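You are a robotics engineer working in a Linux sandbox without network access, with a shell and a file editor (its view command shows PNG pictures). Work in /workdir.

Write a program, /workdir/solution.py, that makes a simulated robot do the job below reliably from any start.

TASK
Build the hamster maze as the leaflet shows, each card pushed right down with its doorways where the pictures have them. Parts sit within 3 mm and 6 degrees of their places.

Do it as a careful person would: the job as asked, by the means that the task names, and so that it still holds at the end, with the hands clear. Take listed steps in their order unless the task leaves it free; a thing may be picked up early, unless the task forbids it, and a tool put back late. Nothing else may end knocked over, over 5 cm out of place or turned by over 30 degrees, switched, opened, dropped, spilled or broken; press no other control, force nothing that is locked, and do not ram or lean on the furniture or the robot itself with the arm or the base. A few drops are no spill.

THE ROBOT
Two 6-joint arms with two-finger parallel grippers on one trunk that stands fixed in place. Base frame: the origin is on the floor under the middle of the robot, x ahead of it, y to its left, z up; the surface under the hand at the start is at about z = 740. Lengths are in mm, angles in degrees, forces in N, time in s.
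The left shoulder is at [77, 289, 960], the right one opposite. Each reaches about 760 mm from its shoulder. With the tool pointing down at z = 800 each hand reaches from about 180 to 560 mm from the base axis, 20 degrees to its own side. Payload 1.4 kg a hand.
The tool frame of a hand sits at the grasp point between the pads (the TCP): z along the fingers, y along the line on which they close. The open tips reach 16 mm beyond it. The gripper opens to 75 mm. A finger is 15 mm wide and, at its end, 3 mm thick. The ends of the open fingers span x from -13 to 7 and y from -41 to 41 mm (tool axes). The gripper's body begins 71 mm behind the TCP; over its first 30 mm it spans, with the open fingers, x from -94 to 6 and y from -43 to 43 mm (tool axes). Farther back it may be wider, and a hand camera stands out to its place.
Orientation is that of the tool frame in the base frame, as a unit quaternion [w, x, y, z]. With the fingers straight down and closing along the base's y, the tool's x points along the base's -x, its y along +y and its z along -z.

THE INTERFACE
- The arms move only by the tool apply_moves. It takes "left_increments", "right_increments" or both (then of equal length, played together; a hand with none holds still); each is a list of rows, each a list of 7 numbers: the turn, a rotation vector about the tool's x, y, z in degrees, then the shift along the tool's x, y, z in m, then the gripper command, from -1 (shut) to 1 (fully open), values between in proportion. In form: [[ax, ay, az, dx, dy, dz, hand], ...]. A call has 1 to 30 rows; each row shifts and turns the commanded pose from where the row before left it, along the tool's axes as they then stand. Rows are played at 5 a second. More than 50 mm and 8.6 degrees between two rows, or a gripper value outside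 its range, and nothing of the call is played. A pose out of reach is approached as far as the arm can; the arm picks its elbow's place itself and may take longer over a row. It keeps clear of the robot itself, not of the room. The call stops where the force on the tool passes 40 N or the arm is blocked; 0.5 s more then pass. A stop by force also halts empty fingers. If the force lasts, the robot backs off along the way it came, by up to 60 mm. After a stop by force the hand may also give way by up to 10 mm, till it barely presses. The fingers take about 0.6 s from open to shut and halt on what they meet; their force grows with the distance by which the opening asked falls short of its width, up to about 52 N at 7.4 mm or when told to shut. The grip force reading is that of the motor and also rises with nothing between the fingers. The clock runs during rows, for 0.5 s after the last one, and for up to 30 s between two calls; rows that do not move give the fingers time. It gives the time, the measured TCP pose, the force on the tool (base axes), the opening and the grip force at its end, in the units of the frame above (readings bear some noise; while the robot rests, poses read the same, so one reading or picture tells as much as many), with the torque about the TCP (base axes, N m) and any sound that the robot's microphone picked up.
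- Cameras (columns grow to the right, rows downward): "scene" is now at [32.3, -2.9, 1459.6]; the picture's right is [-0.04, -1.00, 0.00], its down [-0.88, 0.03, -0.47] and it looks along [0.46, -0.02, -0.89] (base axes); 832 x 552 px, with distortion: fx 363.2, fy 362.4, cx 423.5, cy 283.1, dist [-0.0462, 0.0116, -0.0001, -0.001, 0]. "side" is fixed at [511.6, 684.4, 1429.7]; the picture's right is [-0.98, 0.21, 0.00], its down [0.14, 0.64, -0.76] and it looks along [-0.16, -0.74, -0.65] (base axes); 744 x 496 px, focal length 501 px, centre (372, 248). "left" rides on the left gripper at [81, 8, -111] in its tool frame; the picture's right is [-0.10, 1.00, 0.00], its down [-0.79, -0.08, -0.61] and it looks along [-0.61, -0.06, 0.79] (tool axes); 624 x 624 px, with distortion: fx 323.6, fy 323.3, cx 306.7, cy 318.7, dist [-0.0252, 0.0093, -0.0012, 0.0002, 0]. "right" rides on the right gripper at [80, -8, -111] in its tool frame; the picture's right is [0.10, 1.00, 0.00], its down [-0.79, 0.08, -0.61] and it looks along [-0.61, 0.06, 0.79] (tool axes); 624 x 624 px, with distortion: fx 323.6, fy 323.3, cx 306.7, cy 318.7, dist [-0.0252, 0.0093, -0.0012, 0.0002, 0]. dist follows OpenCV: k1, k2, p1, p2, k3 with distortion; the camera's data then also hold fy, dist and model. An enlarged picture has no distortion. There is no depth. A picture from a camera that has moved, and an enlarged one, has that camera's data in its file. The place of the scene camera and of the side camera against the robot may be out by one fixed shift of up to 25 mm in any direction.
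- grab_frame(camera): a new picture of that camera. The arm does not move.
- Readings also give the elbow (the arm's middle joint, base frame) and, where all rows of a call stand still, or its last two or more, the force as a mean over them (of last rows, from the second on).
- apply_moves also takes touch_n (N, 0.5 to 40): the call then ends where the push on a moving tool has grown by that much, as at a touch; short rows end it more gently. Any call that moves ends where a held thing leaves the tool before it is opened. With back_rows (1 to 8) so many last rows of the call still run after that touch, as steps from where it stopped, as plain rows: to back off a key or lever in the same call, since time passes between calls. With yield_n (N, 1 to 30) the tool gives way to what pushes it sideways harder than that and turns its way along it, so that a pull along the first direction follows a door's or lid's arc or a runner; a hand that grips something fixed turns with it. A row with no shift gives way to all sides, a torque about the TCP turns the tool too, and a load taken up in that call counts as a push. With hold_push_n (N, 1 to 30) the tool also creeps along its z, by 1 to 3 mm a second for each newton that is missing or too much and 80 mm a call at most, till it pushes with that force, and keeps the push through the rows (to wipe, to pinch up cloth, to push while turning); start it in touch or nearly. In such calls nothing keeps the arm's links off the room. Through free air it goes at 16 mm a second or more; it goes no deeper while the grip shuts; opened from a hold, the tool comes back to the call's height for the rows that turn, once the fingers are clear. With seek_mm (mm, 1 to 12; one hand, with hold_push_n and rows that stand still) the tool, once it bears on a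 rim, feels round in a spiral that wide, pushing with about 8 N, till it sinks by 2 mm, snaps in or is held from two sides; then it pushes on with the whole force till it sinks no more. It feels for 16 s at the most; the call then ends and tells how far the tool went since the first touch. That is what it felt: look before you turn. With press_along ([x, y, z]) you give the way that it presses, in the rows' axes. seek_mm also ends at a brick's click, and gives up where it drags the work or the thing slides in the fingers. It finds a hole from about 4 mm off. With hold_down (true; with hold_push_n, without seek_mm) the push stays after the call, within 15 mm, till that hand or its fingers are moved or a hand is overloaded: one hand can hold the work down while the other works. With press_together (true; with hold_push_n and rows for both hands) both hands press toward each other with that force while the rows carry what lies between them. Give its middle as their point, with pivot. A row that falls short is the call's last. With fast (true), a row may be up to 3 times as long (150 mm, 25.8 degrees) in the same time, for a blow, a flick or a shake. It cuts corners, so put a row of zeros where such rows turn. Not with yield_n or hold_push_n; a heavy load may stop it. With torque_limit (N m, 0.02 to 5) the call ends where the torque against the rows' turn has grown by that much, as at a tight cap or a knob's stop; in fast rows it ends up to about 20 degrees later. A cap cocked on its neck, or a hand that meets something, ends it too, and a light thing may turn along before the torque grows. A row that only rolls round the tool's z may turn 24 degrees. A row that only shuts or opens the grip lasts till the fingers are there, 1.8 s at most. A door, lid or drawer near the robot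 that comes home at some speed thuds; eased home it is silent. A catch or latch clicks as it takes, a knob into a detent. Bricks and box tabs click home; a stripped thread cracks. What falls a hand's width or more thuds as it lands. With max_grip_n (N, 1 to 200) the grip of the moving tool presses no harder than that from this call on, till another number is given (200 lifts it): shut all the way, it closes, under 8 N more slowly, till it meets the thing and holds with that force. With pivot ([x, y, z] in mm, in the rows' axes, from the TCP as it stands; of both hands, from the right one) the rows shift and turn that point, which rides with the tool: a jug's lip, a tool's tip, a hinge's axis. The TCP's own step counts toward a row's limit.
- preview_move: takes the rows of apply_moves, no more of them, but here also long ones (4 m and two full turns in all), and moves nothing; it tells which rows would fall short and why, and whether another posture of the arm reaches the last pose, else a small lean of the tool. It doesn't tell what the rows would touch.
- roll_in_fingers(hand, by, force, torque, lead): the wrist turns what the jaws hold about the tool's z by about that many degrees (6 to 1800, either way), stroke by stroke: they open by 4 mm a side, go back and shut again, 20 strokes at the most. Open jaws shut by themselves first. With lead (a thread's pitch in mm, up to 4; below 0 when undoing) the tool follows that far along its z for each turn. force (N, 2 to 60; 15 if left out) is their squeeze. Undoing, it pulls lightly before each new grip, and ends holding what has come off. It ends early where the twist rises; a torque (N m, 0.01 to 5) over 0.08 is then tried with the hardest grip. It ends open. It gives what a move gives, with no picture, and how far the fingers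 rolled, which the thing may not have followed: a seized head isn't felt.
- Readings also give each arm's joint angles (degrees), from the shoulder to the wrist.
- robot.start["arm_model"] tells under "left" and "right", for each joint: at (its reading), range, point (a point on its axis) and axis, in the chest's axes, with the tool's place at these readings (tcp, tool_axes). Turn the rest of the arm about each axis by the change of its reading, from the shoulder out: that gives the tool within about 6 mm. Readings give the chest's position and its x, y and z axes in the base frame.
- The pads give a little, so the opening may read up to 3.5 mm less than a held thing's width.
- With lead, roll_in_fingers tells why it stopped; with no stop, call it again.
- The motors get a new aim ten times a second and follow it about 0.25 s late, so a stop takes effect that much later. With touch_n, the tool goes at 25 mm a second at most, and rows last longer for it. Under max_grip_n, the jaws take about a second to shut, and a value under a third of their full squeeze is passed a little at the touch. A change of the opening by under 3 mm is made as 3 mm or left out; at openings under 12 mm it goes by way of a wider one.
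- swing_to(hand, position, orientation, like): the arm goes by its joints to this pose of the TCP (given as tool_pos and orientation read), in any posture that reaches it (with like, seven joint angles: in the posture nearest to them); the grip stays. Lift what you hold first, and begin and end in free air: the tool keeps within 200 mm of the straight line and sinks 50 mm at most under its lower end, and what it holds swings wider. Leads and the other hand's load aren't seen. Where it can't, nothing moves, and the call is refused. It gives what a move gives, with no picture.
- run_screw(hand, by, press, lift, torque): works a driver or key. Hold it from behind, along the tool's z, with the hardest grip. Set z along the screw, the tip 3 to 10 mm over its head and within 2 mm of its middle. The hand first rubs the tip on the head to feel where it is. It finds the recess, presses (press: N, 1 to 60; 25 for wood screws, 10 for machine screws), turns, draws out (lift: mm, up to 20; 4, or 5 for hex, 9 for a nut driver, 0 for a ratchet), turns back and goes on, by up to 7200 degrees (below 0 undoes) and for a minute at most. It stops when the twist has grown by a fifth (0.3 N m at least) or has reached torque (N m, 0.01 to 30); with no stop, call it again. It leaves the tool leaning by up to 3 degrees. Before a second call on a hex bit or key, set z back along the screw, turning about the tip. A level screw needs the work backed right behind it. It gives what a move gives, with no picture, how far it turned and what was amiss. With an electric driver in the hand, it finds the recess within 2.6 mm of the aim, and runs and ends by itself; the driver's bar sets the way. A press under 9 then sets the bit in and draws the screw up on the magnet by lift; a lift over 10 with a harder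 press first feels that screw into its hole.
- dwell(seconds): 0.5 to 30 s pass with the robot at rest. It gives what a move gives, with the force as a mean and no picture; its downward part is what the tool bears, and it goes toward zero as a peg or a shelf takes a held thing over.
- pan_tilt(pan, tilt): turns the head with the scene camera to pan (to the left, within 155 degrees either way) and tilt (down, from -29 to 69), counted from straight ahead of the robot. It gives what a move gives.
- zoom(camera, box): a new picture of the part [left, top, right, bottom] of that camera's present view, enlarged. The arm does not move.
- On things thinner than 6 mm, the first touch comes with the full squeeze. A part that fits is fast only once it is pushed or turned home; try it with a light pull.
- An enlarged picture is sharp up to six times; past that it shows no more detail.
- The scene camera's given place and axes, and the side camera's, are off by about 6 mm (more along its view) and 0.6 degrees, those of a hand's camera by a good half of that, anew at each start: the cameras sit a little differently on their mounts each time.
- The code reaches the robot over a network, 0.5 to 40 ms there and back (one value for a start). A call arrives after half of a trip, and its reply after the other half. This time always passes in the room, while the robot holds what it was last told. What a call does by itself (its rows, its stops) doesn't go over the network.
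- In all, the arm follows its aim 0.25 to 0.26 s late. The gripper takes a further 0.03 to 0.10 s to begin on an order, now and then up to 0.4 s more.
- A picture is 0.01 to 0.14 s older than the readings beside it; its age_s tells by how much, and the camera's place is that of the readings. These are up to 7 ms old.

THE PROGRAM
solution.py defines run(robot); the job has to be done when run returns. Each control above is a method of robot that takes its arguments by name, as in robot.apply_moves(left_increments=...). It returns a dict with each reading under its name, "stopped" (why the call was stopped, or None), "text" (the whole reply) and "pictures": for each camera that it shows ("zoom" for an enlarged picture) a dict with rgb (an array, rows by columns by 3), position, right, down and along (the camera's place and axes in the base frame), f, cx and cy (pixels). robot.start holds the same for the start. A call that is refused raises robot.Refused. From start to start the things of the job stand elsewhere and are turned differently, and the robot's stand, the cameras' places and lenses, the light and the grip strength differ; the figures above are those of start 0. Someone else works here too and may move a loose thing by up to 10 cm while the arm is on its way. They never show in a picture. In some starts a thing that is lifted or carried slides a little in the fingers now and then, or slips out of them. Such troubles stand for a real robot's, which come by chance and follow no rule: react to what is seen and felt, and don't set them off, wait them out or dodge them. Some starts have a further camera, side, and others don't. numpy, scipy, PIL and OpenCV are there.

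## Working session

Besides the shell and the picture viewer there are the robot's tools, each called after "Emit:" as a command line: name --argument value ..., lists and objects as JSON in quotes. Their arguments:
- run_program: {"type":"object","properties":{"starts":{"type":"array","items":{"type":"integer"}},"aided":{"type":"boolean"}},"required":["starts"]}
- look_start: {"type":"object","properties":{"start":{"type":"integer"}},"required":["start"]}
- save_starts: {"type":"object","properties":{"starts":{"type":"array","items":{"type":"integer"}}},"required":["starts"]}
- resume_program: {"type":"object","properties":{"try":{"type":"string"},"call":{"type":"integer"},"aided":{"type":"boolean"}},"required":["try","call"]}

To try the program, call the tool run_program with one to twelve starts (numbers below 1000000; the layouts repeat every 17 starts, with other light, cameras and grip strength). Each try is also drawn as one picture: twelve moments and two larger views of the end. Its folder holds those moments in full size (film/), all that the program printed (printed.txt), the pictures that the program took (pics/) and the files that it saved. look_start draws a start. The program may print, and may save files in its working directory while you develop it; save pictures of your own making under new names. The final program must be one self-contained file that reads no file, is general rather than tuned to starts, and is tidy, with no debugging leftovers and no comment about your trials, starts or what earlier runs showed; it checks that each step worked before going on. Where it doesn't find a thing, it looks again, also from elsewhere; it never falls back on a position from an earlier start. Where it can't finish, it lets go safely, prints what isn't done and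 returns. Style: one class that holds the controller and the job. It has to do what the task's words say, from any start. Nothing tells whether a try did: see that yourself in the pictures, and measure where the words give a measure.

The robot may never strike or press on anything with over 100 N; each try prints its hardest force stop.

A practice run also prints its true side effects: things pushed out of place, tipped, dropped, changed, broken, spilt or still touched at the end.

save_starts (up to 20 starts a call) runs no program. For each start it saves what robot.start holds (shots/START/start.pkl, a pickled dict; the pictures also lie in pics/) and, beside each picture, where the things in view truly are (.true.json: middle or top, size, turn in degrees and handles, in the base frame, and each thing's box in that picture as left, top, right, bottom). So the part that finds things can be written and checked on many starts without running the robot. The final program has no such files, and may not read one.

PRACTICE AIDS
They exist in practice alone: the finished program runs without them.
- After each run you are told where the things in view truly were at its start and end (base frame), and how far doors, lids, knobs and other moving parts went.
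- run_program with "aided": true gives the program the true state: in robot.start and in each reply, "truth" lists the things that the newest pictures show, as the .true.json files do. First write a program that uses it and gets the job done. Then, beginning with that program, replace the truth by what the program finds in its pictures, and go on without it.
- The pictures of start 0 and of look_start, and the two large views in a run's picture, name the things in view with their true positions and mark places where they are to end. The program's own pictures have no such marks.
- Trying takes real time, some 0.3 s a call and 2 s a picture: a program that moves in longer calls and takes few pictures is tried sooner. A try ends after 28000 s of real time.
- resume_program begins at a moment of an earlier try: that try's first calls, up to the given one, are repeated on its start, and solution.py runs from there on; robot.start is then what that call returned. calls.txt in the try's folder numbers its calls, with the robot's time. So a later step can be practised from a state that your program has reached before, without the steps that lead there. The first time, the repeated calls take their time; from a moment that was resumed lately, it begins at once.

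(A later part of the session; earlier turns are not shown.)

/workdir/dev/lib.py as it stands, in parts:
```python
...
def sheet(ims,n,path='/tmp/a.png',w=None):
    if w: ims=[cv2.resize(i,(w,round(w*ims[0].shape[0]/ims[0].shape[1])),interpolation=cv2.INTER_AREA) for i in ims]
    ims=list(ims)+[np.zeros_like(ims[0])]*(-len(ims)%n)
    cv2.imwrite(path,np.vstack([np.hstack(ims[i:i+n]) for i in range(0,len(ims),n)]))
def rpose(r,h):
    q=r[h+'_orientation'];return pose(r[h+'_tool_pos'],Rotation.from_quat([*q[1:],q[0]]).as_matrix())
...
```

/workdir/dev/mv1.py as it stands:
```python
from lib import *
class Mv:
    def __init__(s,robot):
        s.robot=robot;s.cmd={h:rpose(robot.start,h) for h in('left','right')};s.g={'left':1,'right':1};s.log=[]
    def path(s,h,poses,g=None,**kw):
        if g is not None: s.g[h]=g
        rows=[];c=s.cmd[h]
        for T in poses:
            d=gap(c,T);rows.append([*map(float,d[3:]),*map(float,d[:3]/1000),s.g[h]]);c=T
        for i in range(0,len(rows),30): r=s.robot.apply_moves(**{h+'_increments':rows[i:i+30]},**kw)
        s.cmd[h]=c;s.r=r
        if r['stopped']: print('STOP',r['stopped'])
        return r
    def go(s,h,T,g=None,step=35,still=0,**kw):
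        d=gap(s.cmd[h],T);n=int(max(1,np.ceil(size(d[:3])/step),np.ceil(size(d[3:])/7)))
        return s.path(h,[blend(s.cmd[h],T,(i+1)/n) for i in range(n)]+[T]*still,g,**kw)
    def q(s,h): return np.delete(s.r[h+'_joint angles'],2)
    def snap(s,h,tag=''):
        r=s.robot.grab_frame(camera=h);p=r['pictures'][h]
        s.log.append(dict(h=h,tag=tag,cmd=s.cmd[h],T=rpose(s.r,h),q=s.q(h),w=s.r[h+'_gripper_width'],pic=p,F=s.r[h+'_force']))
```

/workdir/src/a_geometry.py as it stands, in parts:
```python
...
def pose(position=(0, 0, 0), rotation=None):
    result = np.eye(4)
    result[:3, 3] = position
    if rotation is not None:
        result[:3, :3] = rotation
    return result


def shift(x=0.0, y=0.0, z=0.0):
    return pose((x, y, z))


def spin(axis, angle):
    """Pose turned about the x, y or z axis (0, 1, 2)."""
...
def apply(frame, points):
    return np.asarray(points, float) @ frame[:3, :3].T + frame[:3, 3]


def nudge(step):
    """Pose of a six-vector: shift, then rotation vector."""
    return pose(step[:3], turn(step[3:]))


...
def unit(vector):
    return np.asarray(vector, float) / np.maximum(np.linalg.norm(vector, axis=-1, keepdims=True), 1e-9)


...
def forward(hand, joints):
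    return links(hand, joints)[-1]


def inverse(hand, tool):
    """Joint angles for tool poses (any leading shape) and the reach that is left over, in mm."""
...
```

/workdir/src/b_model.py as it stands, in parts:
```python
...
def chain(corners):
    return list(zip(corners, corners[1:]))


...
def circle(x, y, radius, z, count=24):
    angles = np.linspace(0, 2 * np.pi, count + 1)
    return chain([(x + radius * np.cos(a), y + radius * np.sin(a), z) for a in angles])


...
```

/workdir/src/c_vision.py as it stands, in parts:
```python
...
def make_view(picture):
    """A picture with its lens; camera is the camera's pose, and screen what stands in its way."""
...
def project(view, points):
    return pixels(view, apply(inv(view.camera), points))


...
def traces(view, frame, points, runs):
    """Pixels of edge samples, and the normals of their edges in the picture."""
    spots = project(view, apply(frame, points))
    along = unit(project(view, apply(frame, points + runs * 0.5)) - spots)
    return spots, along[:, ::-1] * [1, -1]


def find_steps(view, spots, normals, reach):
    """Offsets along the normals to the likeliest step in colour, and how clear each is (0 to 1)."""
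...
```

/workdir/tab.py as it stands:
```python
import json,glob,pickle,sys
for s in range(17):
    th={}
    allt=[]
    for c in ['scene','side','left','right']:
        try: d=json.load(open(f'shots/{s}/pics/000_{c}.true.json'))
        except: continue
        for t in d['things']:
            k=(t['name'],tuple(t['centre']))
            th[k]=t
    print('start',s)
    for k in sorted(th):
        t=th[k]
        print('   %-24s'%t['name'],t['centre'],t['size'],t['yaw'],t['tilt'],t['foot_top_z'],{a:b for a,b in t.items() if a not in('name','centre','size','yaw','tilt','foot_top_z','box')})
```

```bash
cd /workdir; python3 tab.py | head -80; cat solution.py; cat shots/3/pics/000_scene.true.json 2>/dev/null | head -c 2500; ls shots/3 shots/3/pics
```

```text
start 0
   black maze flag          [473.0, 287.0, 814.0] [44.0, 8.0, 115.0] -90.0 0 [757.0, 872.0] {}
   blue maze card           [388.0, 150.0, 785.0] [242.0, 4.0, 56.0] 0.0 0 [757.0, 813.0] {}
   green start gate         [448.0, -385.0, 795.0] [48.0, 4.0, 76.0] -90.0 0 [757.0, 833.0] {}
   hamster maze kit board   [373.0, -40.0, 758.0] [780.0, 300.0, 37.0] -90.0 0 [740.0, 777.0] {}
   hamster maze leaflet     [672.0, 28.0, 873.0] [420.0, 193.0, 265.0] -86.0 0 [740.0, 1005.0] {}
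   maze base                [373.0, -40.0, 788.0] [254.0, 228.0, 62.0] -90.0 0 [757.0, 819.0] {}
   orange maze card         [408.0, -220.0, 785.0] [180.0, 4.0, 56.0] 0.0 0 [757.0, 813.0] {}
   pink maze card           [408.0, -272.0, 785.0] [180.0, 4.0, 56.0] 0.0 0 [757.0, 813.0] {}
   purple treat cup         [517.0, 13.0, 768.0] [31.0, 31.0, 22.0] -5.0 0 [757.0, 779.0] {}
   red goal gate            [373.0, -385.0, 795.0] [48.0, 4.0, 76.0] -90.0 0 [757.0, 833.0] {}
   striped hurdle           [277.0, 370.0, 749.0] [44.0, 12.0, 18.0] 44.0 0 [740.0, 758.0] {}
   striped hurdle           [537.0, 96.0, 746.0] [44.0, 12.0, 18.0] 92.0 90 [740.0, 752.0] {}
   white maze card          [408.0, -324.0, 785.0] [180.0, 4.0, 56.0] 0.0 0 [757.0, 813.0] {}
   yellow maze card         [388.0, 212.0, 785.0] [242.0, 4.0, 56.0] 0.0 0 [757.0, 813.0] {}
start 1
   black maze flag          [473.0, 386.0, 814.0] [44.0, 8.0, 115.0] -90.0 1 [757.0, 872.0] {}
   blue maze card           [388.0, 250.0, 785.0] [242.0, 4.0, 56.0] 0.0 0 [757.0, 813.0] {}
   green start gate         [448.0, -285.0, 795.0] [48.0, 4.0, 76.0] -90.0 0 [757.0, 833.0] {}
   hamster maze kit board   [373.0, 60.0, 758.0] [780.0, 300.0, 37.0] -90.0 0 [740.0, 777.0] {}
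   maze base                [373.0, 60.0, 788.0] [254.0, 228.0, 62.0] -90.0 0 [757.0, 819.0] {}
   orange maze card         [408.0, -120.0, 785.0] [180.0, 4.0, 56.0] 0.0 0 [757.0, 813.0] {}
   pink maze card           [408.0, -172.0, 785.0] [180.0, 4.0, 56.0] 0.0 0 [757.0, 813.0] {}
   purple treat cup         [424.0, 406.0, 768.0] [31.0, 31.0, 22.0] 125.0 0 [757.0, 779.0] {}
   red goal gate            [373.0, -285.0, 795.0] [48.0, 4.0, 76.0] -90.0 0 [757.0, 833.0] {}
   striped hurdle           [361.0, 447.0, 766.0] [44.0, 12.0, 18.0] -127.0 0 [757.0, 775.0] {}
   striped hurdle           [499.0, 442.0, 766.0] [44.0, 12.0, 18.0] 37.0 0 [757.0, 775.0] {}
   white maze card          [408.0, -224.0, 785.0] [180.0, 4.0, 56.0] 0.0 0 [757.0, 813.0] {}
   yellow maze card         [388.0, 312.0, 785.0] [242.0, 4.0, 56.0] 0.0 0 [757.0, 813.0] {}
start 2
   black maze flag          [573.0, 337.0, 814.0] [44.0, 8.0, 115.0] -90.0 0 [757.0, 872.0] {}
   blue maze card           [488.0, 200.0, 785.0] [242.0, 4.0, 56.0] 0.0 0 [757.0, 813.0] {}
   green start gate         [548.0, -335.0, 795.0] [48.0, 4.0, 76.0] -90.0 0 [757.0, 833.0] {}
   hamster maze kit board   [473.0, 10.0, 758.0] [780.0, 300.0, 37.0] -90.0 0 [740.0, 777.0] {}
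   maze base                [473.0, 10.0, 788.0] [254.0, 228.0, 62.0] -90.0 0 [757.0, 819.0] {}
   orange maze card         [508.0, -170.0, 785.0] [180.0, 4.0, 56.0] 0.0 0 [757.0, 813.0] {}
   pink maze card           [508.0, -222.0, 785.0] [180.0, 4.0, 56.0] 0.0 0 [757.0, 813.0] {}
   purple treat cup         [481.0, 395.0, 768.0] [31.0, 31.0, 22.0] 69.0 0 [757.0, 779.0] {}
   red goal gate            [473.0, -335.0, 795.0] [48.0, 4.0, 76.0] -90.0 0 [757.0, 833.0] {}
   striped hurdle           [315.0, 241.0, 762.0] [44.0, 12.0, 18.0] 17.0 46 [739.0, 784.0] {}
   striped hurdle           [541.0, 393.0, 766.0] [44.0, 12.0, 18.0] -129.0 0 [757.0, 775.0] {}
   white maze card          [508.0, -274.0, 785.0] [180.0, 4.0, 56.0] 0.0 0 [757.0, 813.0] {}
   yellow maze card         [488.0, 262.0, 785.0] [242.0, 4.0, 56.0] 0.0 0 [757.0, 813.0] {}
start 3
   black maze flag          [523.0, 337.0, 814.0] [44.0, 8.0, 115.0] -90.0 0 [757.0, 872.0] {}
   blue maze card           [438.0, 200.0, 785.0] [242.0, 4.0, 56.0] 0.0 0 [757.0, 813.0] {}
   green start gate         [498.0, -335.0, 795.0] [48.0, 4.0, 76.0] -90.0 0 [757.0, 833.0] {}
   orange maze card         [458.0, -170.0, 785.0] [180.0, 4.0, 56.0] 0.0 0 [757.0, 813.0] {}
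   pink maze card           [458.0, -222.0, 785.0] [180.0, 4.0, 56.0] 0.0 0 [757.0, 813.0] {}
   purple treat cup         [374.0, 418.0, 751.0] [31.0, 31.0, 22.0] 50.0 0 [740.0, 762.0] {}
   red goal gate            [423.0, -335.0, 795.0] [48.0, 4.0, 76.0] -90.0 0 [757.0, 833.0] {}
   striped hurdle           [283.0, 306.0, 766.0] [44.0, 12.0, 18.0] -61.0 0 [757.0, 775.0] {}
   striped hurdle           [413.0, 229.0, 766.0] [44.0, 12.0, 18.0] -27.0 0 [757.0, 775.0] {}
   white maze card          [458.0, -274.0, 785.0] [180.0, 4.0, 56.0] 0.0 0 [757.0, 813.0] {}
   yellow maze card         [438.0, 262.0, 785.0] [242.0, 4.0, 56.0] 0.0 0 [757.0, 813.0] {}
start 4
   black maze flag          [473.0, 286.0, 814.0] [44.0, 8.0, 115.0] -90.0 1 [757.0, 872.0] {}
   blue maze card           [388.0, 150.0, 785.0] [242.0, 4.0, 56.0] 0.0 0 [757.0, 813.0] {}
   green start gate         [448.0, -385.0, 795.0] [48.0, 4.0, 76.0] -90.0 0 [757.0, 833.0] {}
   hamster maze kit board   [373.0, -40.0, 758.0] [780.0, 300.0, 37.0] -90.0 0 [740.0, 777.0] {}
   hamster maze leaflet     [655.0, 40.0, 873.0] [420.0, 193.0, 265.0] -93.0 0 [740.0, 1005.0] {}
   maze base                [373.0, -40.0, 788.0] [254.0, 228.0, 62.0] -90.0 0 [757.0, 819.0] {}
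   orange maze card         [408.0, -220.0, 785.0] [180.0, 4.0, 56.0] 0.0 0 [757.0, 813.0] {}
   pink maze card           [408.0, -272.0, 785.0] [180.0, 4.0, 56.0] 0.0 0 [757.0, 813.0] {}
   purple treat cup         [372.0, 273.0, 768.0] [31.0, 31.0, 22.0] 89.0 0 [757.0, 779.0] {}
   red goal gate            [373.0, -385.0, 795.0] [48.0, 4.0, 76.0] -90.0 0 [757.0, 833.0] {}
   striped hurdle           [275.0, 342.0, 766.0] [44.0, 12.0, 18.0] 81.0 0 [757.0, 775.0] {}
   striped hurdle           [416.0, 337.0, 766.0] [44.0, 12.0, 18.0] -152.0 0 [757.0, 775.0] {}
   white maze card          [408.0, -324.0, 785.0] [180.0, 4.0, 56.0] 0.0 0 [757.0, 813.0] {}
   yellow maze card         [388.0, 212.0, 785.0] [242.0, 4.0, 56.0] 0.0 0 [757.0, 813.0] {}
start 5
   black maze flag          [573.0, 387.0, 814.0] [44.0, 8.0, 115.0] -90.0 0 [757.0, 872.0] {}
   blue maze card           [488.0, 250.0, 785.0] [242.0, 4.0, 56.0] 0.0 0 [757.0, 813.0] {}
   green start gate         [548.0, -285.0, 795.0] [48.0, 4.0, 76.0] -90.0 0 [757.0, 833.0] {}
   orange maze card         [508.0, -120.0, 785.0] [180.0, 4.0, 56.0] 0.0 0 [757.0, 813.0] {}
   pink maze card           [508.0, -172.0, 785.0] [180.0, 4.0, 56.0] 0.0 0 [757.0, 813.0] {}
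   purple treat cup         [561.0, 470.0, 751.0] [31.0, 31.0, 22.0] -175.0 0 [740.0, 762.0] {}
   red goal gate            [473.0, -285.0, 795.0] [48.0, 4.0, 76.0] -90.0 0 [757.0, 833.0] {}
   striped hurdle           [426.0, 378.0, 766.0] [44.0, 12.0, 18.0] -172.0 0 [757.0, 775.0] {}
   striped hurdle           [635.0, 414.0, 746.0] [44.0, 12.0, 18.0] 89.0 90 [740.0, 752.0] {}
import sys; sys.path.insert(0,'/workdir/dev')
from mv1 import *
def run(robot):
    m=Mv(robot);h='left';L=[]
    def rec(tag):
        r=m.r;L.append(dict(tag=tag,qc=inverse(h,m.cmd[h])[0],q=m.q(h),T=rpose(r,h),e=r['left_elbow'],t=r['time_s'],F=r['left_force'],c=r['chest position']))
    for k,T in enumerate((shift(420,100,880)@DOWN,shift(520,20,880)@spin(2,-70)@spin(1,-25)@DOWN)):
        m.go(h,T);rec('arrive');q=inverse(h,T)[0]
        for i in range(4): m.path(h,[T]);rec('wait')
        for n,d in((20,.15),(36,-.15),(12,.5),(12,-.5),(5,1.5),(5,-1.5)):
            for i in range(n):
                q=q+d*np.array([.5,-1,1,-1,1,1]);m.path(h,[forward(h,q)]);rec(f'{k} {d}')
            for i in range(3): m.path(h,[forward(h,q)]);rec('wait')
    pickle.dump(L,open('log.pkl','wb'))
{"time_s": 0.0, "things": [{"name": "striped hurdle", "centre": [283.0, 306.0, 766.0], "size": [44.0, 12.0, 18.0], "yaw": -61.0, "tilt": 0, "foot_top_z": [757.0, 775.0], "box": [220, 398, 252, 419]}, {"name": "striped hurdle", "centre": [413.0, 229.0, 766.0], "size": [44.0, 12.0, 18.0], "yaw": -27.0, "tilt": 0, "foot_top_z": [757.0, 775.0], "box": [284, 325, 304, 351]}, {"name": "purple treat cup", "centre": [374.0, 418.0, 751.0], "size": [31.0, 31.0, 22.0], "yaw": 50.0, "tilt": 0, "foot_top_z": [740.0, 762.0], "box": [177, 351, 199, 371]}, {"name": "blue maze card", "centre": [438.0, 200.0, 785.0], "size": [242.0, 4.0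, 56.0], "yaw": 0.0, "tilt": 0, "foot_top_z": [757.0, 813.0], "box": [295, 258, 324, 390]}, {"name": "yellow maze card", "centre": [438.0, 262.0, 785.0], "size": [242.0, 4.0, 56.0], "yaw": 0.0, "tilt": 0, "foot_top_z": [757.0, 813.0], "box": [256, 258, 293, 390]}, {"name": "pink maze card", "centre": [458.0, -222.0, 785.0], "size": [180.0, 4.0, 56.0], "yaw": 0.0, "tilt": 0, "foot_top_z": [757.0, 813.0], "box": [536, 262, 561, 361]}, {"name": "white maze card", "centre": [458.0, -274.0, 785.0], "size": [180.0, 4.0, 56.0], "yaw": 0.0, "tilt": 0, "foot_top_z": [757.0, 813.0], "box": [562, 262, 592, 361]}, {"name": "orange maze card", "centre": [458.0, -170.0, 785.0], "size": [180.0, 4.0, 56.0], "yaw": 0.0, "tilt": 0, "foot_top_z": [757.0, 813.0], "box": [509, 262, 529, 362]}, {"name": "green start gate", "centre": [498.0, -335.0, 795.0], "size": [48.0, 4.0, 76.0], "yaw": -90.0, "tilt": 0, "foot_top_z": [757.0, 833.0], "box": [586, 275, 625, 301]}, {"name": "red goal gate", "centre": [423.0, -335.0, 795.0], "size": [48.0, 4.0, 76.0], "yaw": -90.0, "tilt": 0, "foot_top_z": [757.0, 833.0], "box": [596, 311, 637, 335]}, {"name": "black maze flag", "centre": [523.0, 337.0, 814.0], "size": [44.0, 8.0, 115.0], "yaw": -90.0, "tilt": 0, "foot_top_z": [757.0, 872.0], "box": [219, 251, 246, 287]}]}shots/3:
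pics
start.pkl

shots/3/pics:
000_left.json
000_left.png
000_left.true.json
000_right.json
000_right.png
000_right.true.json
000_scene.json
000_scene.png
000_scene.true.json
000_side.json
000_side.png
000_side.true.jsonTraceback (most recent call last):
  File "/workdir/tab.py", line 14, in <module>
    print('   %-24s'%t['name'],t['centre'],t['size'],t['yaw'],t['tilt'],t['foot_top_z'],{a:b for a,b in t.items() if a not in('name','centre','size','yaw','tilt','foot_top_z','box')})
    ~~~~~^^^^^^^^^^^^^^^^^^^^^^^^^^^^^^^^^^^^^^^^^^^^^^^^^^^^^^^^^^^^^^^^^^^^^^^^^^^^^^^^^^^^^^^^^^^^^^^^^^^^^^^^^^^^^^^^^^^^^^^^^^^^^^^^^^^^^^^^^^^^^^^^^^^^^^^^^^^^^^^^^^^^^^^^^^^^^^
BrokenPipeError: [Errno 32] Broken pipe
```

View /workdir/start0/pics/000_scene.png

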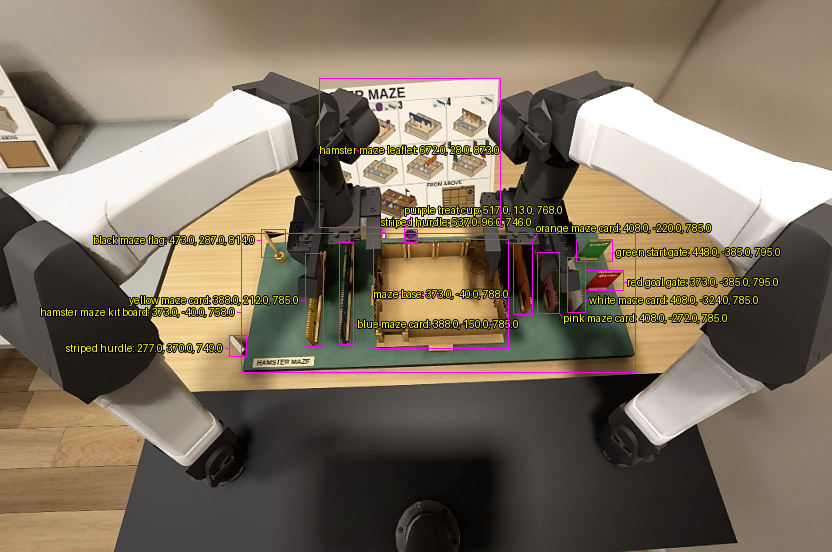

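View /workdir/start0/pics/000_left.png

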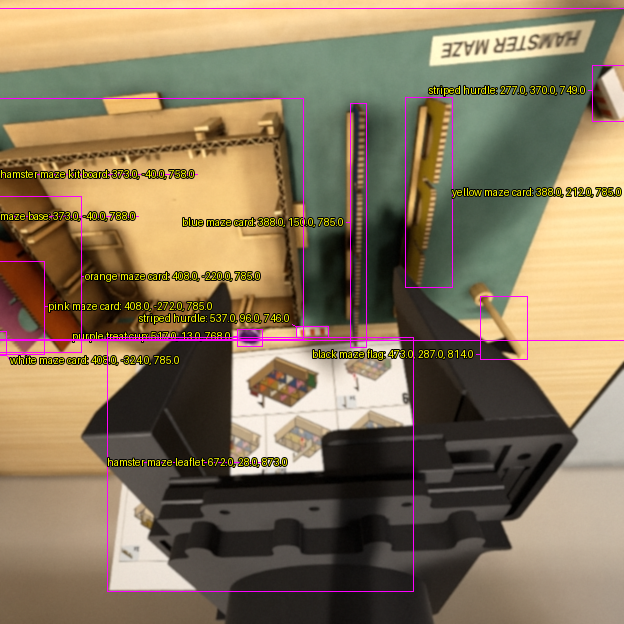

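```bash
cd /workdir/dev; cat > t7.py <<'EOF'
from lib import *
keep=pickle.load(open('fing.pkl','rb'));ims=[]
for e in keep:
    print(e['s'],e['h'],e['w'])
    if e['s']==7 and e['h']=='left':
        im=e['pic']['rgb'][240:480,60:580,::-1];im=(255*(im/255.)**.55).astype(np.uint8)
        ims.append(cv2.resize(im,None,fx=2,fy=2,interpolation=cv2.INTER_CUBIC))
sheet(ims[:3],1)
EOF
python3 t7.py
```

```text
3 left 75.0
3 left 38.0
3 left 0.0
3 right 75.0
3 right 38.0
3 right 0.0
7 left 74.9
7 left 38.1
7 left 0.0
7 right 74.9
7 right 38.1
7 right 0.0
```

View /tmp/a.png

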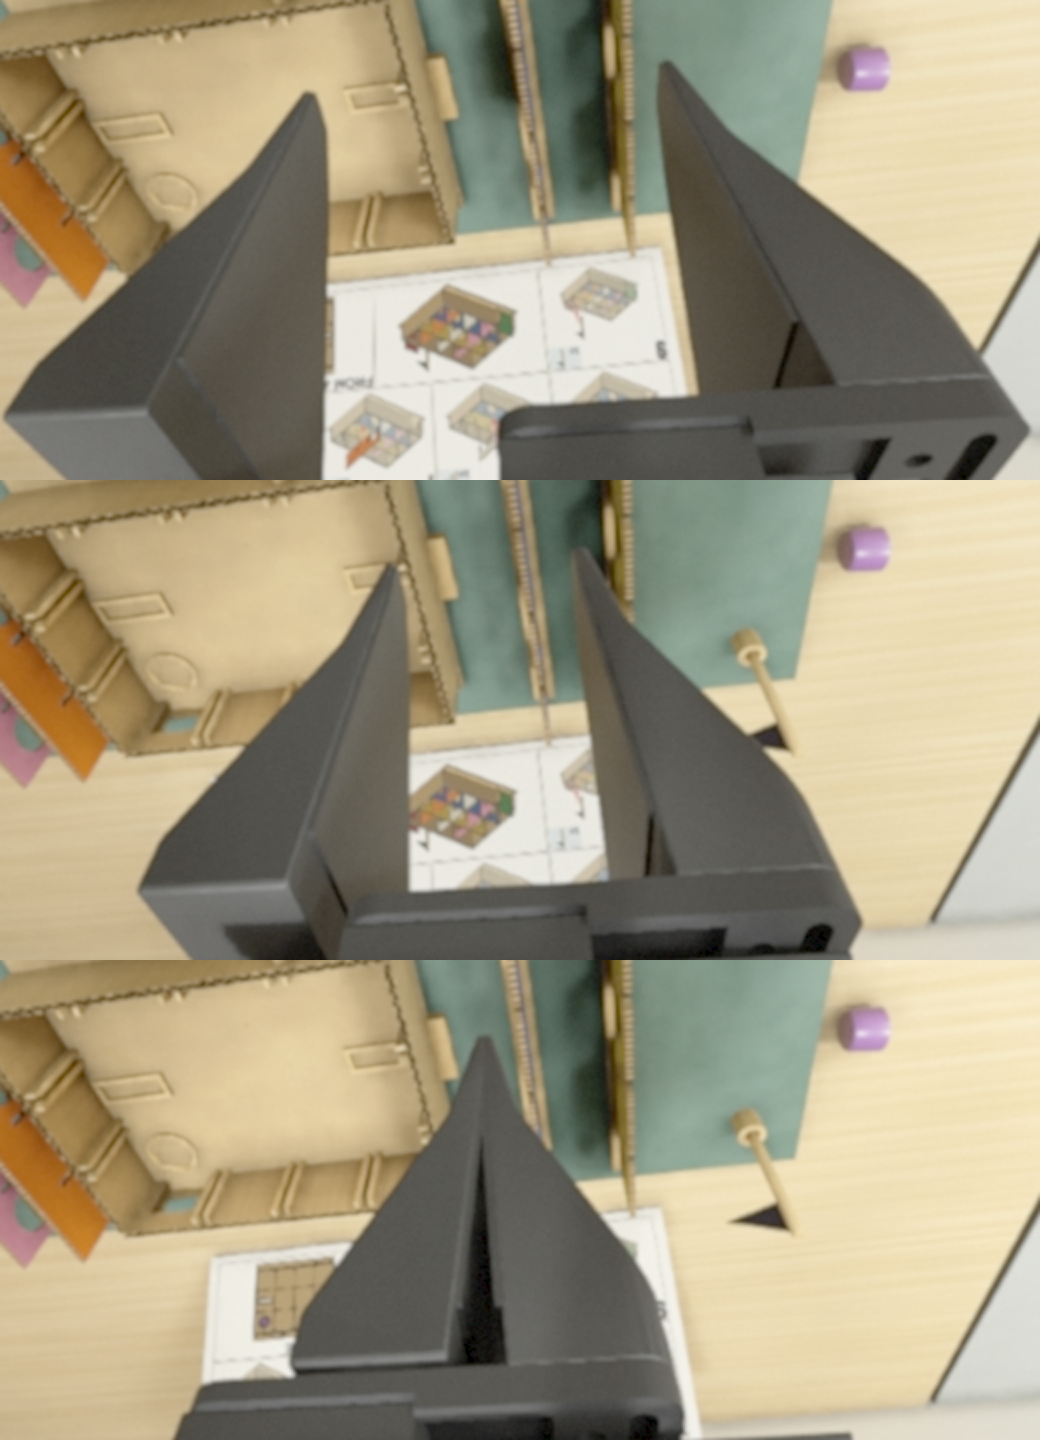

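```bash
cd /workdir/dev; cat > t8.py <<'EOF'
from lib import *
from scipy.optimize import least_squares
from scipy.sparse import lil_matrix
G=[]  # groups: list of (view in tool frame, width)
keep=pickle.load(open('fing.pkl','rb'))
for s in(3,7):
  for h in SIDES:
    g=[]
    for e in keep:
        if e['s']==s and e['h']==h:
            v=make_view(e['pic']);v.camera=inv(e['T'])@v.camera;g.append((v,e['w']))
    G.append((h,g))
for s in range(17):
    if s in(3,7): continue
    r=pickle.load(open(f'../shots/{s}/start.pkl','rb'))
    for h in SIDES:
        v=make_view(r['pictures'][h]);v.camera=inv(rpose(r,h))@v.camera;G.append((h,[(v,r[h+'_gripper_width'])]))
print([gap(np.eye(4),g[0][0].camera) for h,g in G[:6]])
ZA=np.array([15,8,0,-8,-16,-26,-36,-46.]);ZB=np.array([15,8,0,-12,-24,-36.])
A=np.c_[np.full(len(ZA),7.),np.interp(-ZA,-FINGER[:,0],FINGER[:,2])*.9,ZA]
B=np.c_[np.interp(-ZB,-FINGER[:,0],FINGER[:,1]),0*ZB,ZB]
x0=np.r_[A[:,:2].ravel(),B[:,:2].ravel(),16,7]
nA,nB=len(ZA)*2,len(ZB)*2;n0=len(x0)
def curves(x):
    return [np.c_[x[:nA].reshape(-1,2),ZA],np.c_[x[nA:nA+nB].reshape(-1,2),ZB],np.array([[7,.4,x[nA+nB]],[7,1.6,x[nA+nB]]])]
def pts(x,w):
    P=[];T=[]
    for s in(1,-1):
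        for C in curves(x):
            C=(C+[0,w/2,0])*[1,s,1]
            for a,b in chain(C):
                for u in(1/8,3/8,5/8,7/8): P.append(a+(b-a)*u);T.append(unit(b-a))
    return np.array(P),np.array(T)
nper=((len(ZA)-1)+(len(ZB)-1)+1)*4
isB=np.tile((np.arange(nper)>=(len(ZA)-1)*4)&(np.arange(nper)<nper-4),2)
x=np.r_[x0,np.zeros(6*len(G))]
def mount(x,i): return pose((0,0,0))@nudge(x[n0+6*i:n0+6*i+6])
def fr(x,i):
    c=shift(81,0,-111);return c@mount(x,i)@inv(c)
for reach in(14,12,9,6,4,3,2,2):
    obs=[]
    for i,(h,g) in enumerate(G):
        for v,w in g:
            P,T=pts(x,w);sp,nm=traces(v,fr(x,i),P,T);off,cl=find_steps(v,sp,nm,reach)
            cl=cl*~(isB&(w<20))
            obs.append((i,v,w,sp+nm*off[:,None],nm,cl*(3 if len(g)>1 else 1)))
    def res(x):
        cache={}
        R=[]
        for i,v,w,tg,nm,cl in obs:
            if w not in cache: cache[w]=pts(x,w)[0]
            R.append(((project(v,apply(fr(x,i),cache[w]))-tg)*nm).sum(1)*np.sqrt(cl))
        R=np.concatenate(R);sc=max(.4,reach/5)
        R=np.sign(R)*np.sqrt(np.log1p((R/sc)**2))
        return np.r_[R,(x[:n0]-x0)*(.05 if reach<7 else 1),(x[n0:].reshape(-1,6)/[2.5,2.5,3.5,.35,.35,.35]).ravel()]
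    S=lil_matrix((len(res(x)),len(x)));k=0
    for i,v,w,tg,nm,cl in obs: S[k:k+len(cl),:n0]=1;S[k:k+len(cl),n0+6*i:n0+6*i+6]=1;k+=len(cl)
    for j in range(len(x)): S[k+j,j]=1
    r=least_squares(res,x,jac_sparsity=S,max_nfev=12);x=r.x;print(reach,r.cost)
for C in curves(x): print(C)
M=x[n0:].reshape(-1,6);print(M.mean(0),M.std(0));print(M)
pickle.dump((x,curves(x)),open('t8.pkl','wb'))
ims=[]
for i,v,w,tg,nm,cl in obs[3:6]+obs[12:15]:
    im=cv2.resize((255*(v.rgb[240:480,60:580,::-1]/255.)**.55).astype(np.uint8),None,fx=1.8,fy=1.8)
    for u in project(v,apply(fr(x,i),pts(x,w)[0])): cv2.circle(im,tuple((((u-[60,240]+.5)*1.8-.5)*16).astype(int)),16,(0,0,255),-1,16,4)
    ims.append(im)
sheet(ims,2)
EOF
time python3 t8.py
```

```text
[array([  79.56,    7.69, -111.12,  -28.28,  -31.32,   91.79]), array([  80.04,   -7.46, -111.34,  -30.5 ,  -27.76,   81.1 ]), array([  81.34,    8.08, -111.28,  -28.52,  -31.39,   91.77]), array([  80.91,   -8.84, -111.21,  -30.67,  -27.66,   81.03]), array([  80.32,    7.24, -111.  ,  -28.36,  -31.48,   91.82]), array([  79.92,   -7.99, -111.37,  -30.52,  -27.9 ,   81.16])]
14 686.1142950423254
12 292.9056568043447
9 326.6459657400072
6 391.8627152002009
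4 574.0763972166858
3 768.7589476005649
2 980.6659856374511
2 1008.4266874151953
[[  5.89   1.72  15.  ]
 [  5.88   3.34   8.  ]
 [  5.98   4.65   0.  ]
 [  7.27   5.01  -8.  ]
 [  7.55   6.32 -16.  ]
 [  7.76  10.28 -26.  ]
 [  7.81  14.42 -36.  ]
 [  7.82  18.59 -46.  ]]
[[ -3.96   0.05  15.  ]
 [-10.31  -0.06   8.  ]
 [-17.68   0.01   0.  ]
 [-27.9    0.64 -12.  ]
 [-38.57   1.34 -24.  ]
 [-47.98   1.76 -36.  ]]
[[ 7.    0.4  11.12]
 [ 7.    1.6  11.12]]
[ 0.29  0.38  0.17  0.03  0.01 -0.03] [2.81 1.32 3.95 0.34 0.17 0.2 ]
[[-0.78  2.47  6.24  0.49  0.13 -0.06]
 [ 2.23 -0.3  -5.68 -0.15 -0.02 -0.22]
 [ 4.66 -0.68 -3.73  0.15 -0.06 -0.01]
 [-3.94  0.53  4.24 -0.47  0.02 -0.04]
 [ 2.98  1.37 -0.42  0.25  0.17  0.07]
 [ 0.63  1.47 -0.07 -0.31 -0.16  0.03]
 [-3.62  1.28  5.49  0.35 -0.23  0.26]
 [ 4.25  1.48  0.59 -0.34  0.02 -0.08]
 [-0.96  0.94  4.43  0.69  0.06  0.37]
 [ 1.31 -0.39 -2.77 -0.2  -0.01 -0.23]
 [ 0.77  1.65 -0.1   0.33  0.29 -0.35]
 [-0.67  0.51 -0.35 -0.56  0.01 -0.38]
 [ 3.84  0.4  -6.12  0.56 -0.   -0.26]
 [-0.69  0.85  3.17 -0.16  0.01 -0.02]
 [ 1.8   0.45 -3.97 -0.01  0.11  0.02]
 [-0.68  0.32  0.73 -0.44 -0.22 -0.02]
 [ 3.1  -1.34 -4.12  0.75 -0.14  0.23]
 [ 2.32  1.31 -1.8  -0.2   0.06 -0.19]
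 [-1.06 -0.13 -0.37  0.04 -0.63 -0.21]
 [-2.29  0.24  0.91  0.02  0.04 -0.06]
 [-0.4   1.94 -3.33  0.15  0.23 -0.02]
 [-1.29 -1.46  3.31 -0.18  0.01  0.19]
 [ 1.06 -0.43 -4.78 -0.26  0.09 -0.17]
 [ 2.15 -0.44 -1.4  -0.33  0.13 -0.11]
 [-3.15  1.71  0.77  0.56  0.22  0.36]
 [-5.31 -1.91  6.81 -0.32 -0.23 -0.01]
 [-4.21  0.27  8.5   0.02  0.17  0.14]
 [-0.69 -1.46 -2.63 -0.06  0.14 -0.12]
 [ 1.41  0.66 -0.48  0.3  -0.24 -0.01]
 [ 2.67  0.83  2.27 -0.02  0.11  0.06]
 [-5.71  2.84  7.15  0.33 -0.01  0.19]
 [ 5.02 -2.99 -4.79  0.24  0.16 -0.24]
 [ 2.99  2.27  2.88 -0.22  0.    0.34]
 [ 1.98 -1.5  -4.97 -0.02  0.14 -0.29]]
real	0m43.927s
user	0m43.338s
sys	0m0.652s
```

View /tmp/a.png

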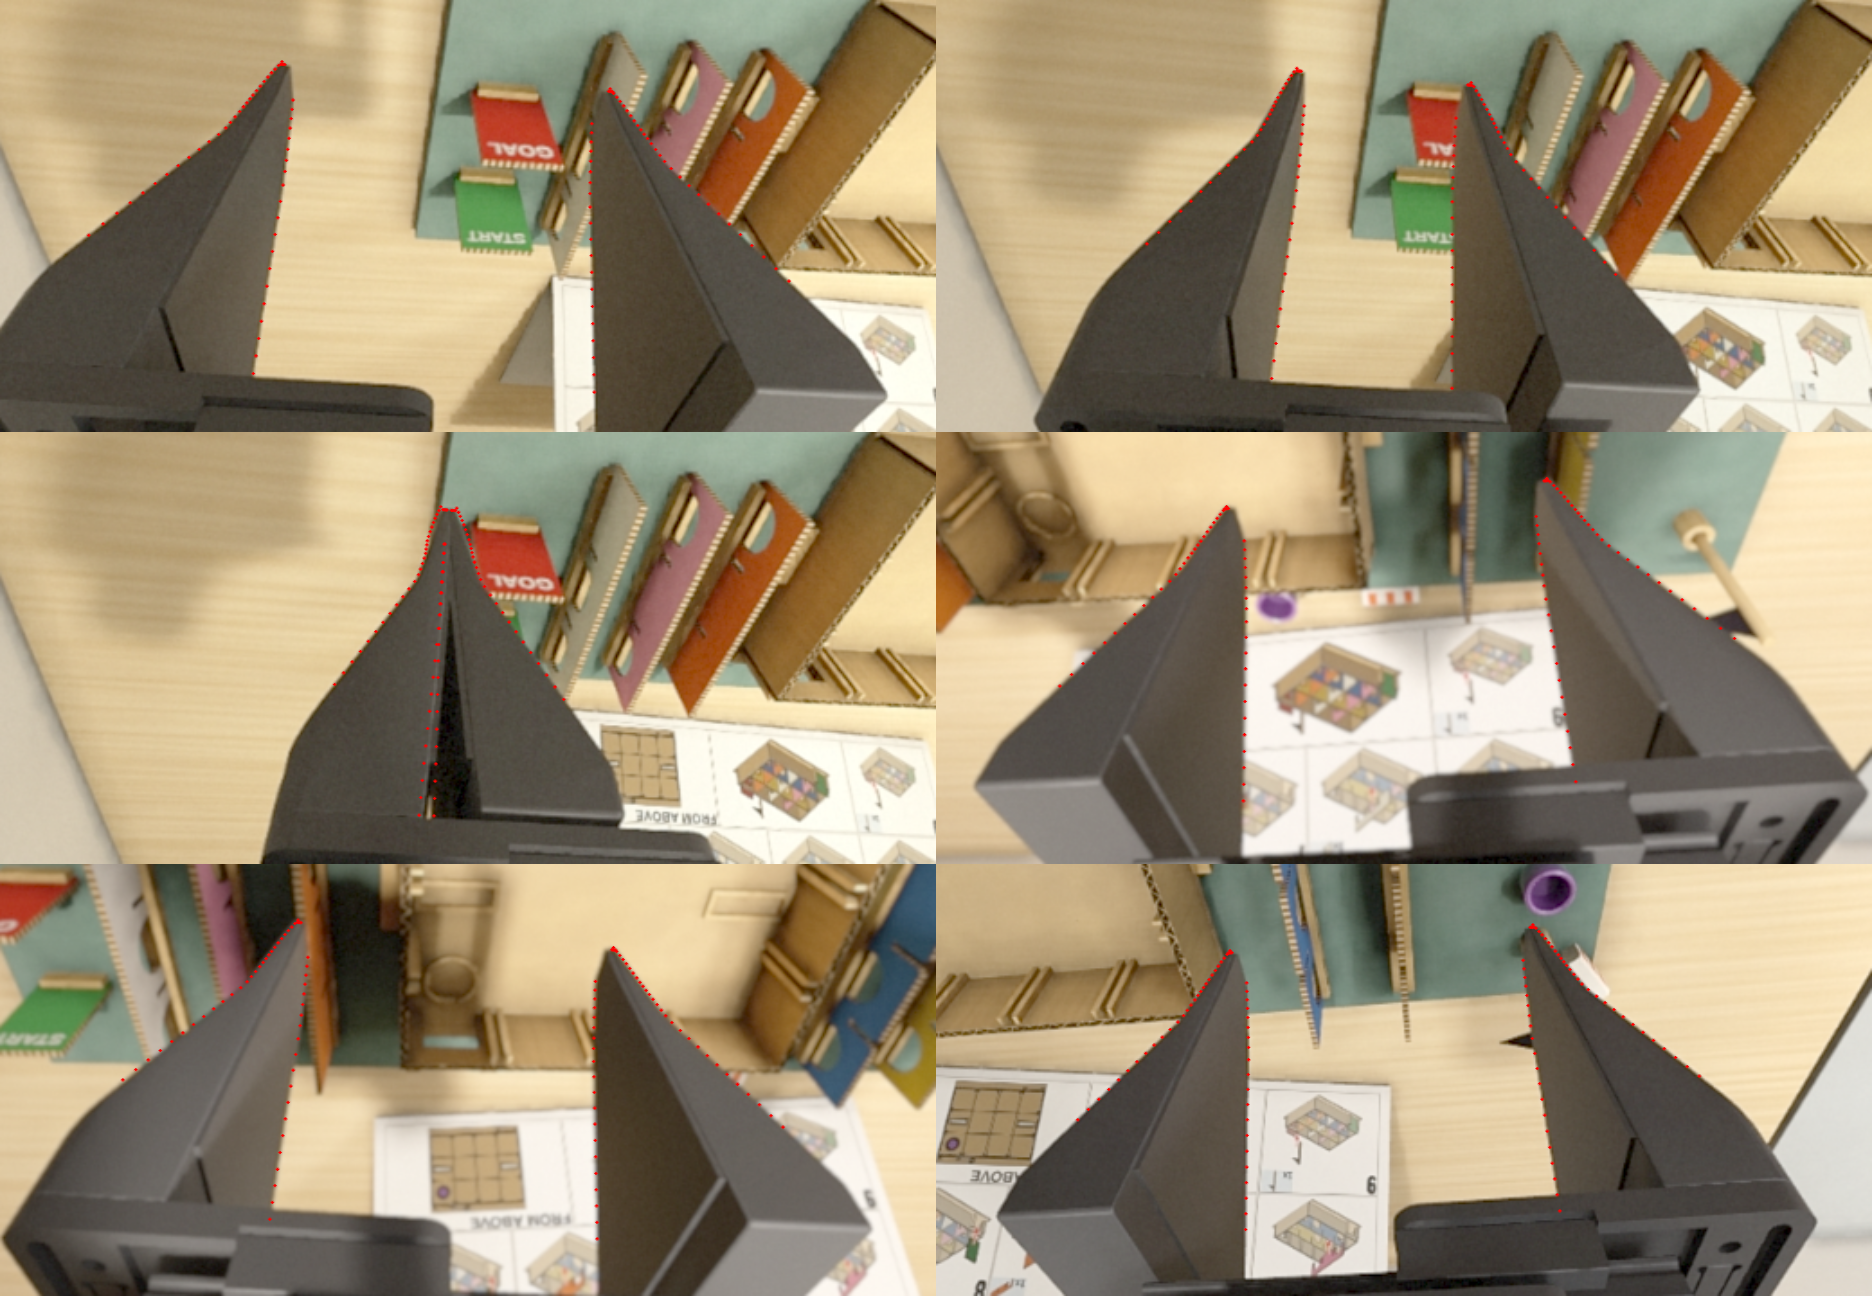

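```bash
cd /workdir; cat > solution.py <<'EOF'
import sys; sys.path.insert(0,'/workdir/dev')
from mv1 import *
def run(robot):
    m=Mv(robot);h='left';L=[]
    def rec(tag,T0):
        r=m.r;e=dict(tag=tag,qc=inverse(h,m.cmd[h])[0],q=m.q(h),T=rpose(r,h),t=r['time_s'],F=r['left_force']);L.append(e)
        print(tag,'pos',e['T'][:3,3]-T0[:3,3],'lag',e['qc']-e['q'])
    for k,T in enumerate((shift(400,100,880)@DOWN,shift(520,20,880)@spin(2,-70)@spin(1,-25)@DOWN)):
        m.go(h,T)
        rad=unit(np.r_[T[:2,3]-[60,300],0])
        for v in(2,4,10):
            for r,z in((0,0),(0,0),(1,0),(2,0),(-1,0),(0,-2),(0,-4),(0,-6),(0,-8)):
                o=rad*r
                P=[shift(*o[:2],20)@T,shift(*o[:2],45)@T,shift(*o[:2],45)@T,shift(*o[:2],45)@T]+[shift(*o[:2],zz)@T for zz in np.arange(40-v,z,-v)]+[shift(*o[:2],z)@T]
                m.path(h,P);rec(f'{k} v{v} r{r} z{z}',T)
        # continue from rest
        m.path(h,[shift(z=20)@T]+[shift(z=45)@T]*3+[shift(z=zz)@T for zz in np.arange(36,-.1,-4)]);rec('again',T)
        for z in range(-2,-22,-2): m.path(h,[shift(z=z)@T]);rec(f'step {z}',T)
        # pulses
        m.path(h,[shift(z=20)@T]+[shift(z=45)@T]*3+[shift(z=zz)@T for zz in np.arange(36,-.1,-4)]);rec('again',T)
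        q=m.q(h)
        m.path(h,[forward(h,q)]*2);rec('neutral',T)
        for sg in(1,-1):
          for a in(1,1.5,2,2.3,2.6,2.9,3.2,3.5,4):
            q=m.q(h);m.path(h,[forward(h,q+sg*a*np.array([.3,1,-.7,.7,.5,.4])*.5),forward(h,q+sg*a*np.array([.3,1,-.7,.7,.5,.4])),forward(h,q+sg*a*np.array([.3,1,-.7,.7,.5,.4])*.5),forward(h,q)]);print('pulse',sg*a,m.q(h)-q)
    pickle.dump(L,open('log.pkl','wb'))
EOF
```

```text
(no output)
```

Emit:
run_program --starts '[3]'

```text
start 3: the program crashed; ended at 207 s after 100 calls; force stops 0; side effects: none; picture: runs/008_start3/film.png
truly, at the start (base frame, mm): striped hurdle middle [283.0, 306.0, 766.0], turned -61.0 degrees; striped hurdle middle [413.0, 229.0, 766.0], turned -27.0 degrees; purple treat cup middle [374.0, 418.0, 751.0], turned 50.0 degrees; blue maze card middle [438.0, 200.0, 785.0], turned 0.0 degrees; yellow maze card middle [438.0, 262.0, 785.0], turned 0.0 degrees; pink maze card middle [458.0, -222.0, 785.0], turned 0.0 degrees; white maze card middle [458.0, -274.0, 785.0], turned 0.0 degrees; orange maze card middle [458.0, -170.0, 785.0], turned 0.0 degrees; green start gate middle [498.0, -335.0, 795.0], turned -90.0 degrees; red goal gate middle [423.0, -335.0, 795.0], turned -90.0 degrees; black maze flag middle [523.0, 337.0, 814.0], turned -90.0 degrees
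truly, at the end (base frame, mm): striped hurdle middle [283.0, 306.0, 766.0], turned -61.0 degrees; striped hurdle middle [413.0, 229.0, 766.0], turned -27.0 degrees; purple treat cup middle [374.0, 418.0, 751.0], turned 50.0 degrees; blue maze card middle [438.0, 200.0, 785.0], turned 0.0 degrees; yellow maze card middle [438.0, 262.0, 785.0], turned 0.0 degrees; pink maze card middle [458.0, -222.0, 785.0], turned 0.0 degrees; white maze card middle [458.0, -274.0, 785.0], turned 0.0 degrees; orange maze card middle [458.0, -170.0, 785.0], turned 0.0 degrees; green start gate middle [498.0, -335.0, 795.0], turned -90.0 degrees; red goal gate middle [423.0, -335.0, 795.0], turned -90.0 degrees; black maze flag middle [523.0, 337.0, 814.0], turned -90.0 degrees; maze base middle [423.0, 10.0, 788.0], turned -90.0 degrees; hamster maze kit board middle [423.0, 10.0, 758.0], turned -90.0 degrees; hamster maze leaflet middle [737.0, -42.0, 873.0], turned -94.0 degrees
-0.63  -0.52]
1 v10 r0 z0 pos [-5.7  3.1 67.8] lag [ -0.18  -7.35  30.13 -22.63  -0.63  -0.52]
1 v10 r1 z0 pos [-6.4  3.6 69.3] lag [ -0.18  -6.73  29.45 -22.57  -0.62  -0.52]
1 v10 r2 z0 pos [-7.8  4.3 69.1] lag [ -0.18  -6.3   28.65 -22.6   -0.62  -0.51]
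1 v10 r-1 z0 pos [-9.1  4.8 69.3] lag [ -0.19  -7.55  31.09 -23.98  -0.63  -0.53]
1 v10 r0 z-2 pos [-9.8  5.3 69.5] lag [ -0.18  -7.08  30.84 -24.31  -0.63  -0.52]
1 v10 r0 z-4 pos [-10.7   6.1  69.6] lag [ -0.18  -7.1   31.34 -25.09  -0.63  -0.52]
1 v10 r0 z-6 pos [-11.4   6.3  70. ] lag [ -0.18  -7.12  31.83 -25.76  -0.63  -0.52]
1 v10 r0 z-8 pos [-11.7   6.5  71.1] lag [ -0.18  -7.13  32.61 -26.42  -0.63  -0.52]
again pos [-12.5   6.7  75.1] lag [ -0.18  -6.55  30.53 -24.73  -0.63  -0.52]
step -2 pos [-12.6   6.8  78.6] lag [ -0.18  -6.88  32.44 -26.01  -0.63  -0.52]
step -4 pos [-25.1  14.   76.9] lag [ -0.18  -2.8   24.94 -25.59  -0.63  -0.52]
step -6 pos [-19.2  10.8  81.4] lag [ -0.18  -1.72  23.93 -23.56  -0.63  -0.52]
step -8 pos [-20.2  11.2  74.1] lag [ -0.18  -1.23  21.91 -22.72  -0.63  -0.52]
step -10 pos [-20.4  11.4  72.4] lag [ -0.18  -0.24  19.87 -21.68  -0.63  -0.52]
step -12 pos [-20.4  11.4  70.5] lag [ -0.18   0.56  18.52 -21.03  -0.63  -0.52]
step -14 pos [-20.1  11.2  69.2] lag [ -0.18   0.97  17.66 -20.58  -0.63  -0.52]
step -16 pos [-19.4  10.5  68.5] lag [ -0.18   1.08  17.79 -20.62  -0.63  -0.52]
step -18 pos [-20.   11.   65.3] lag [ -0.18   1.4   16.81 -20.26  -0.63  -0.52]
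step -20 pos [-19.7  10.7  63.6] lag [ -0.18   1.83  16.22 -19.9   -0.63  -0.52]
again pos [-10.5   5.3 113.5] lag [ -0.18  -1.35  28.73 -22.93  -0.63  -0.52]
Traceback (most recent call last):
  File "solution.py", line 22, in run
    m.path(h,[forward(h,q)]*2);rec('neutral',T)
    ~~~~~~^^^^^^^^^^^^^^^^^^^^
  File "/workdir/dev/mv1.py", line 10, in path
    for i in range(0,len(rows),30): r=s.robot.apply_moves(**{h+'_increments':rows[i:i+30]},**kw)
                                      ~~~~~~~~~~~~~~~~~~~^^^^^^^^^^^^^^^^^^^^^^^^^^^^^^^^^^^^^^^
Refused: row 1 steps farther than a row can; nothing moved
```

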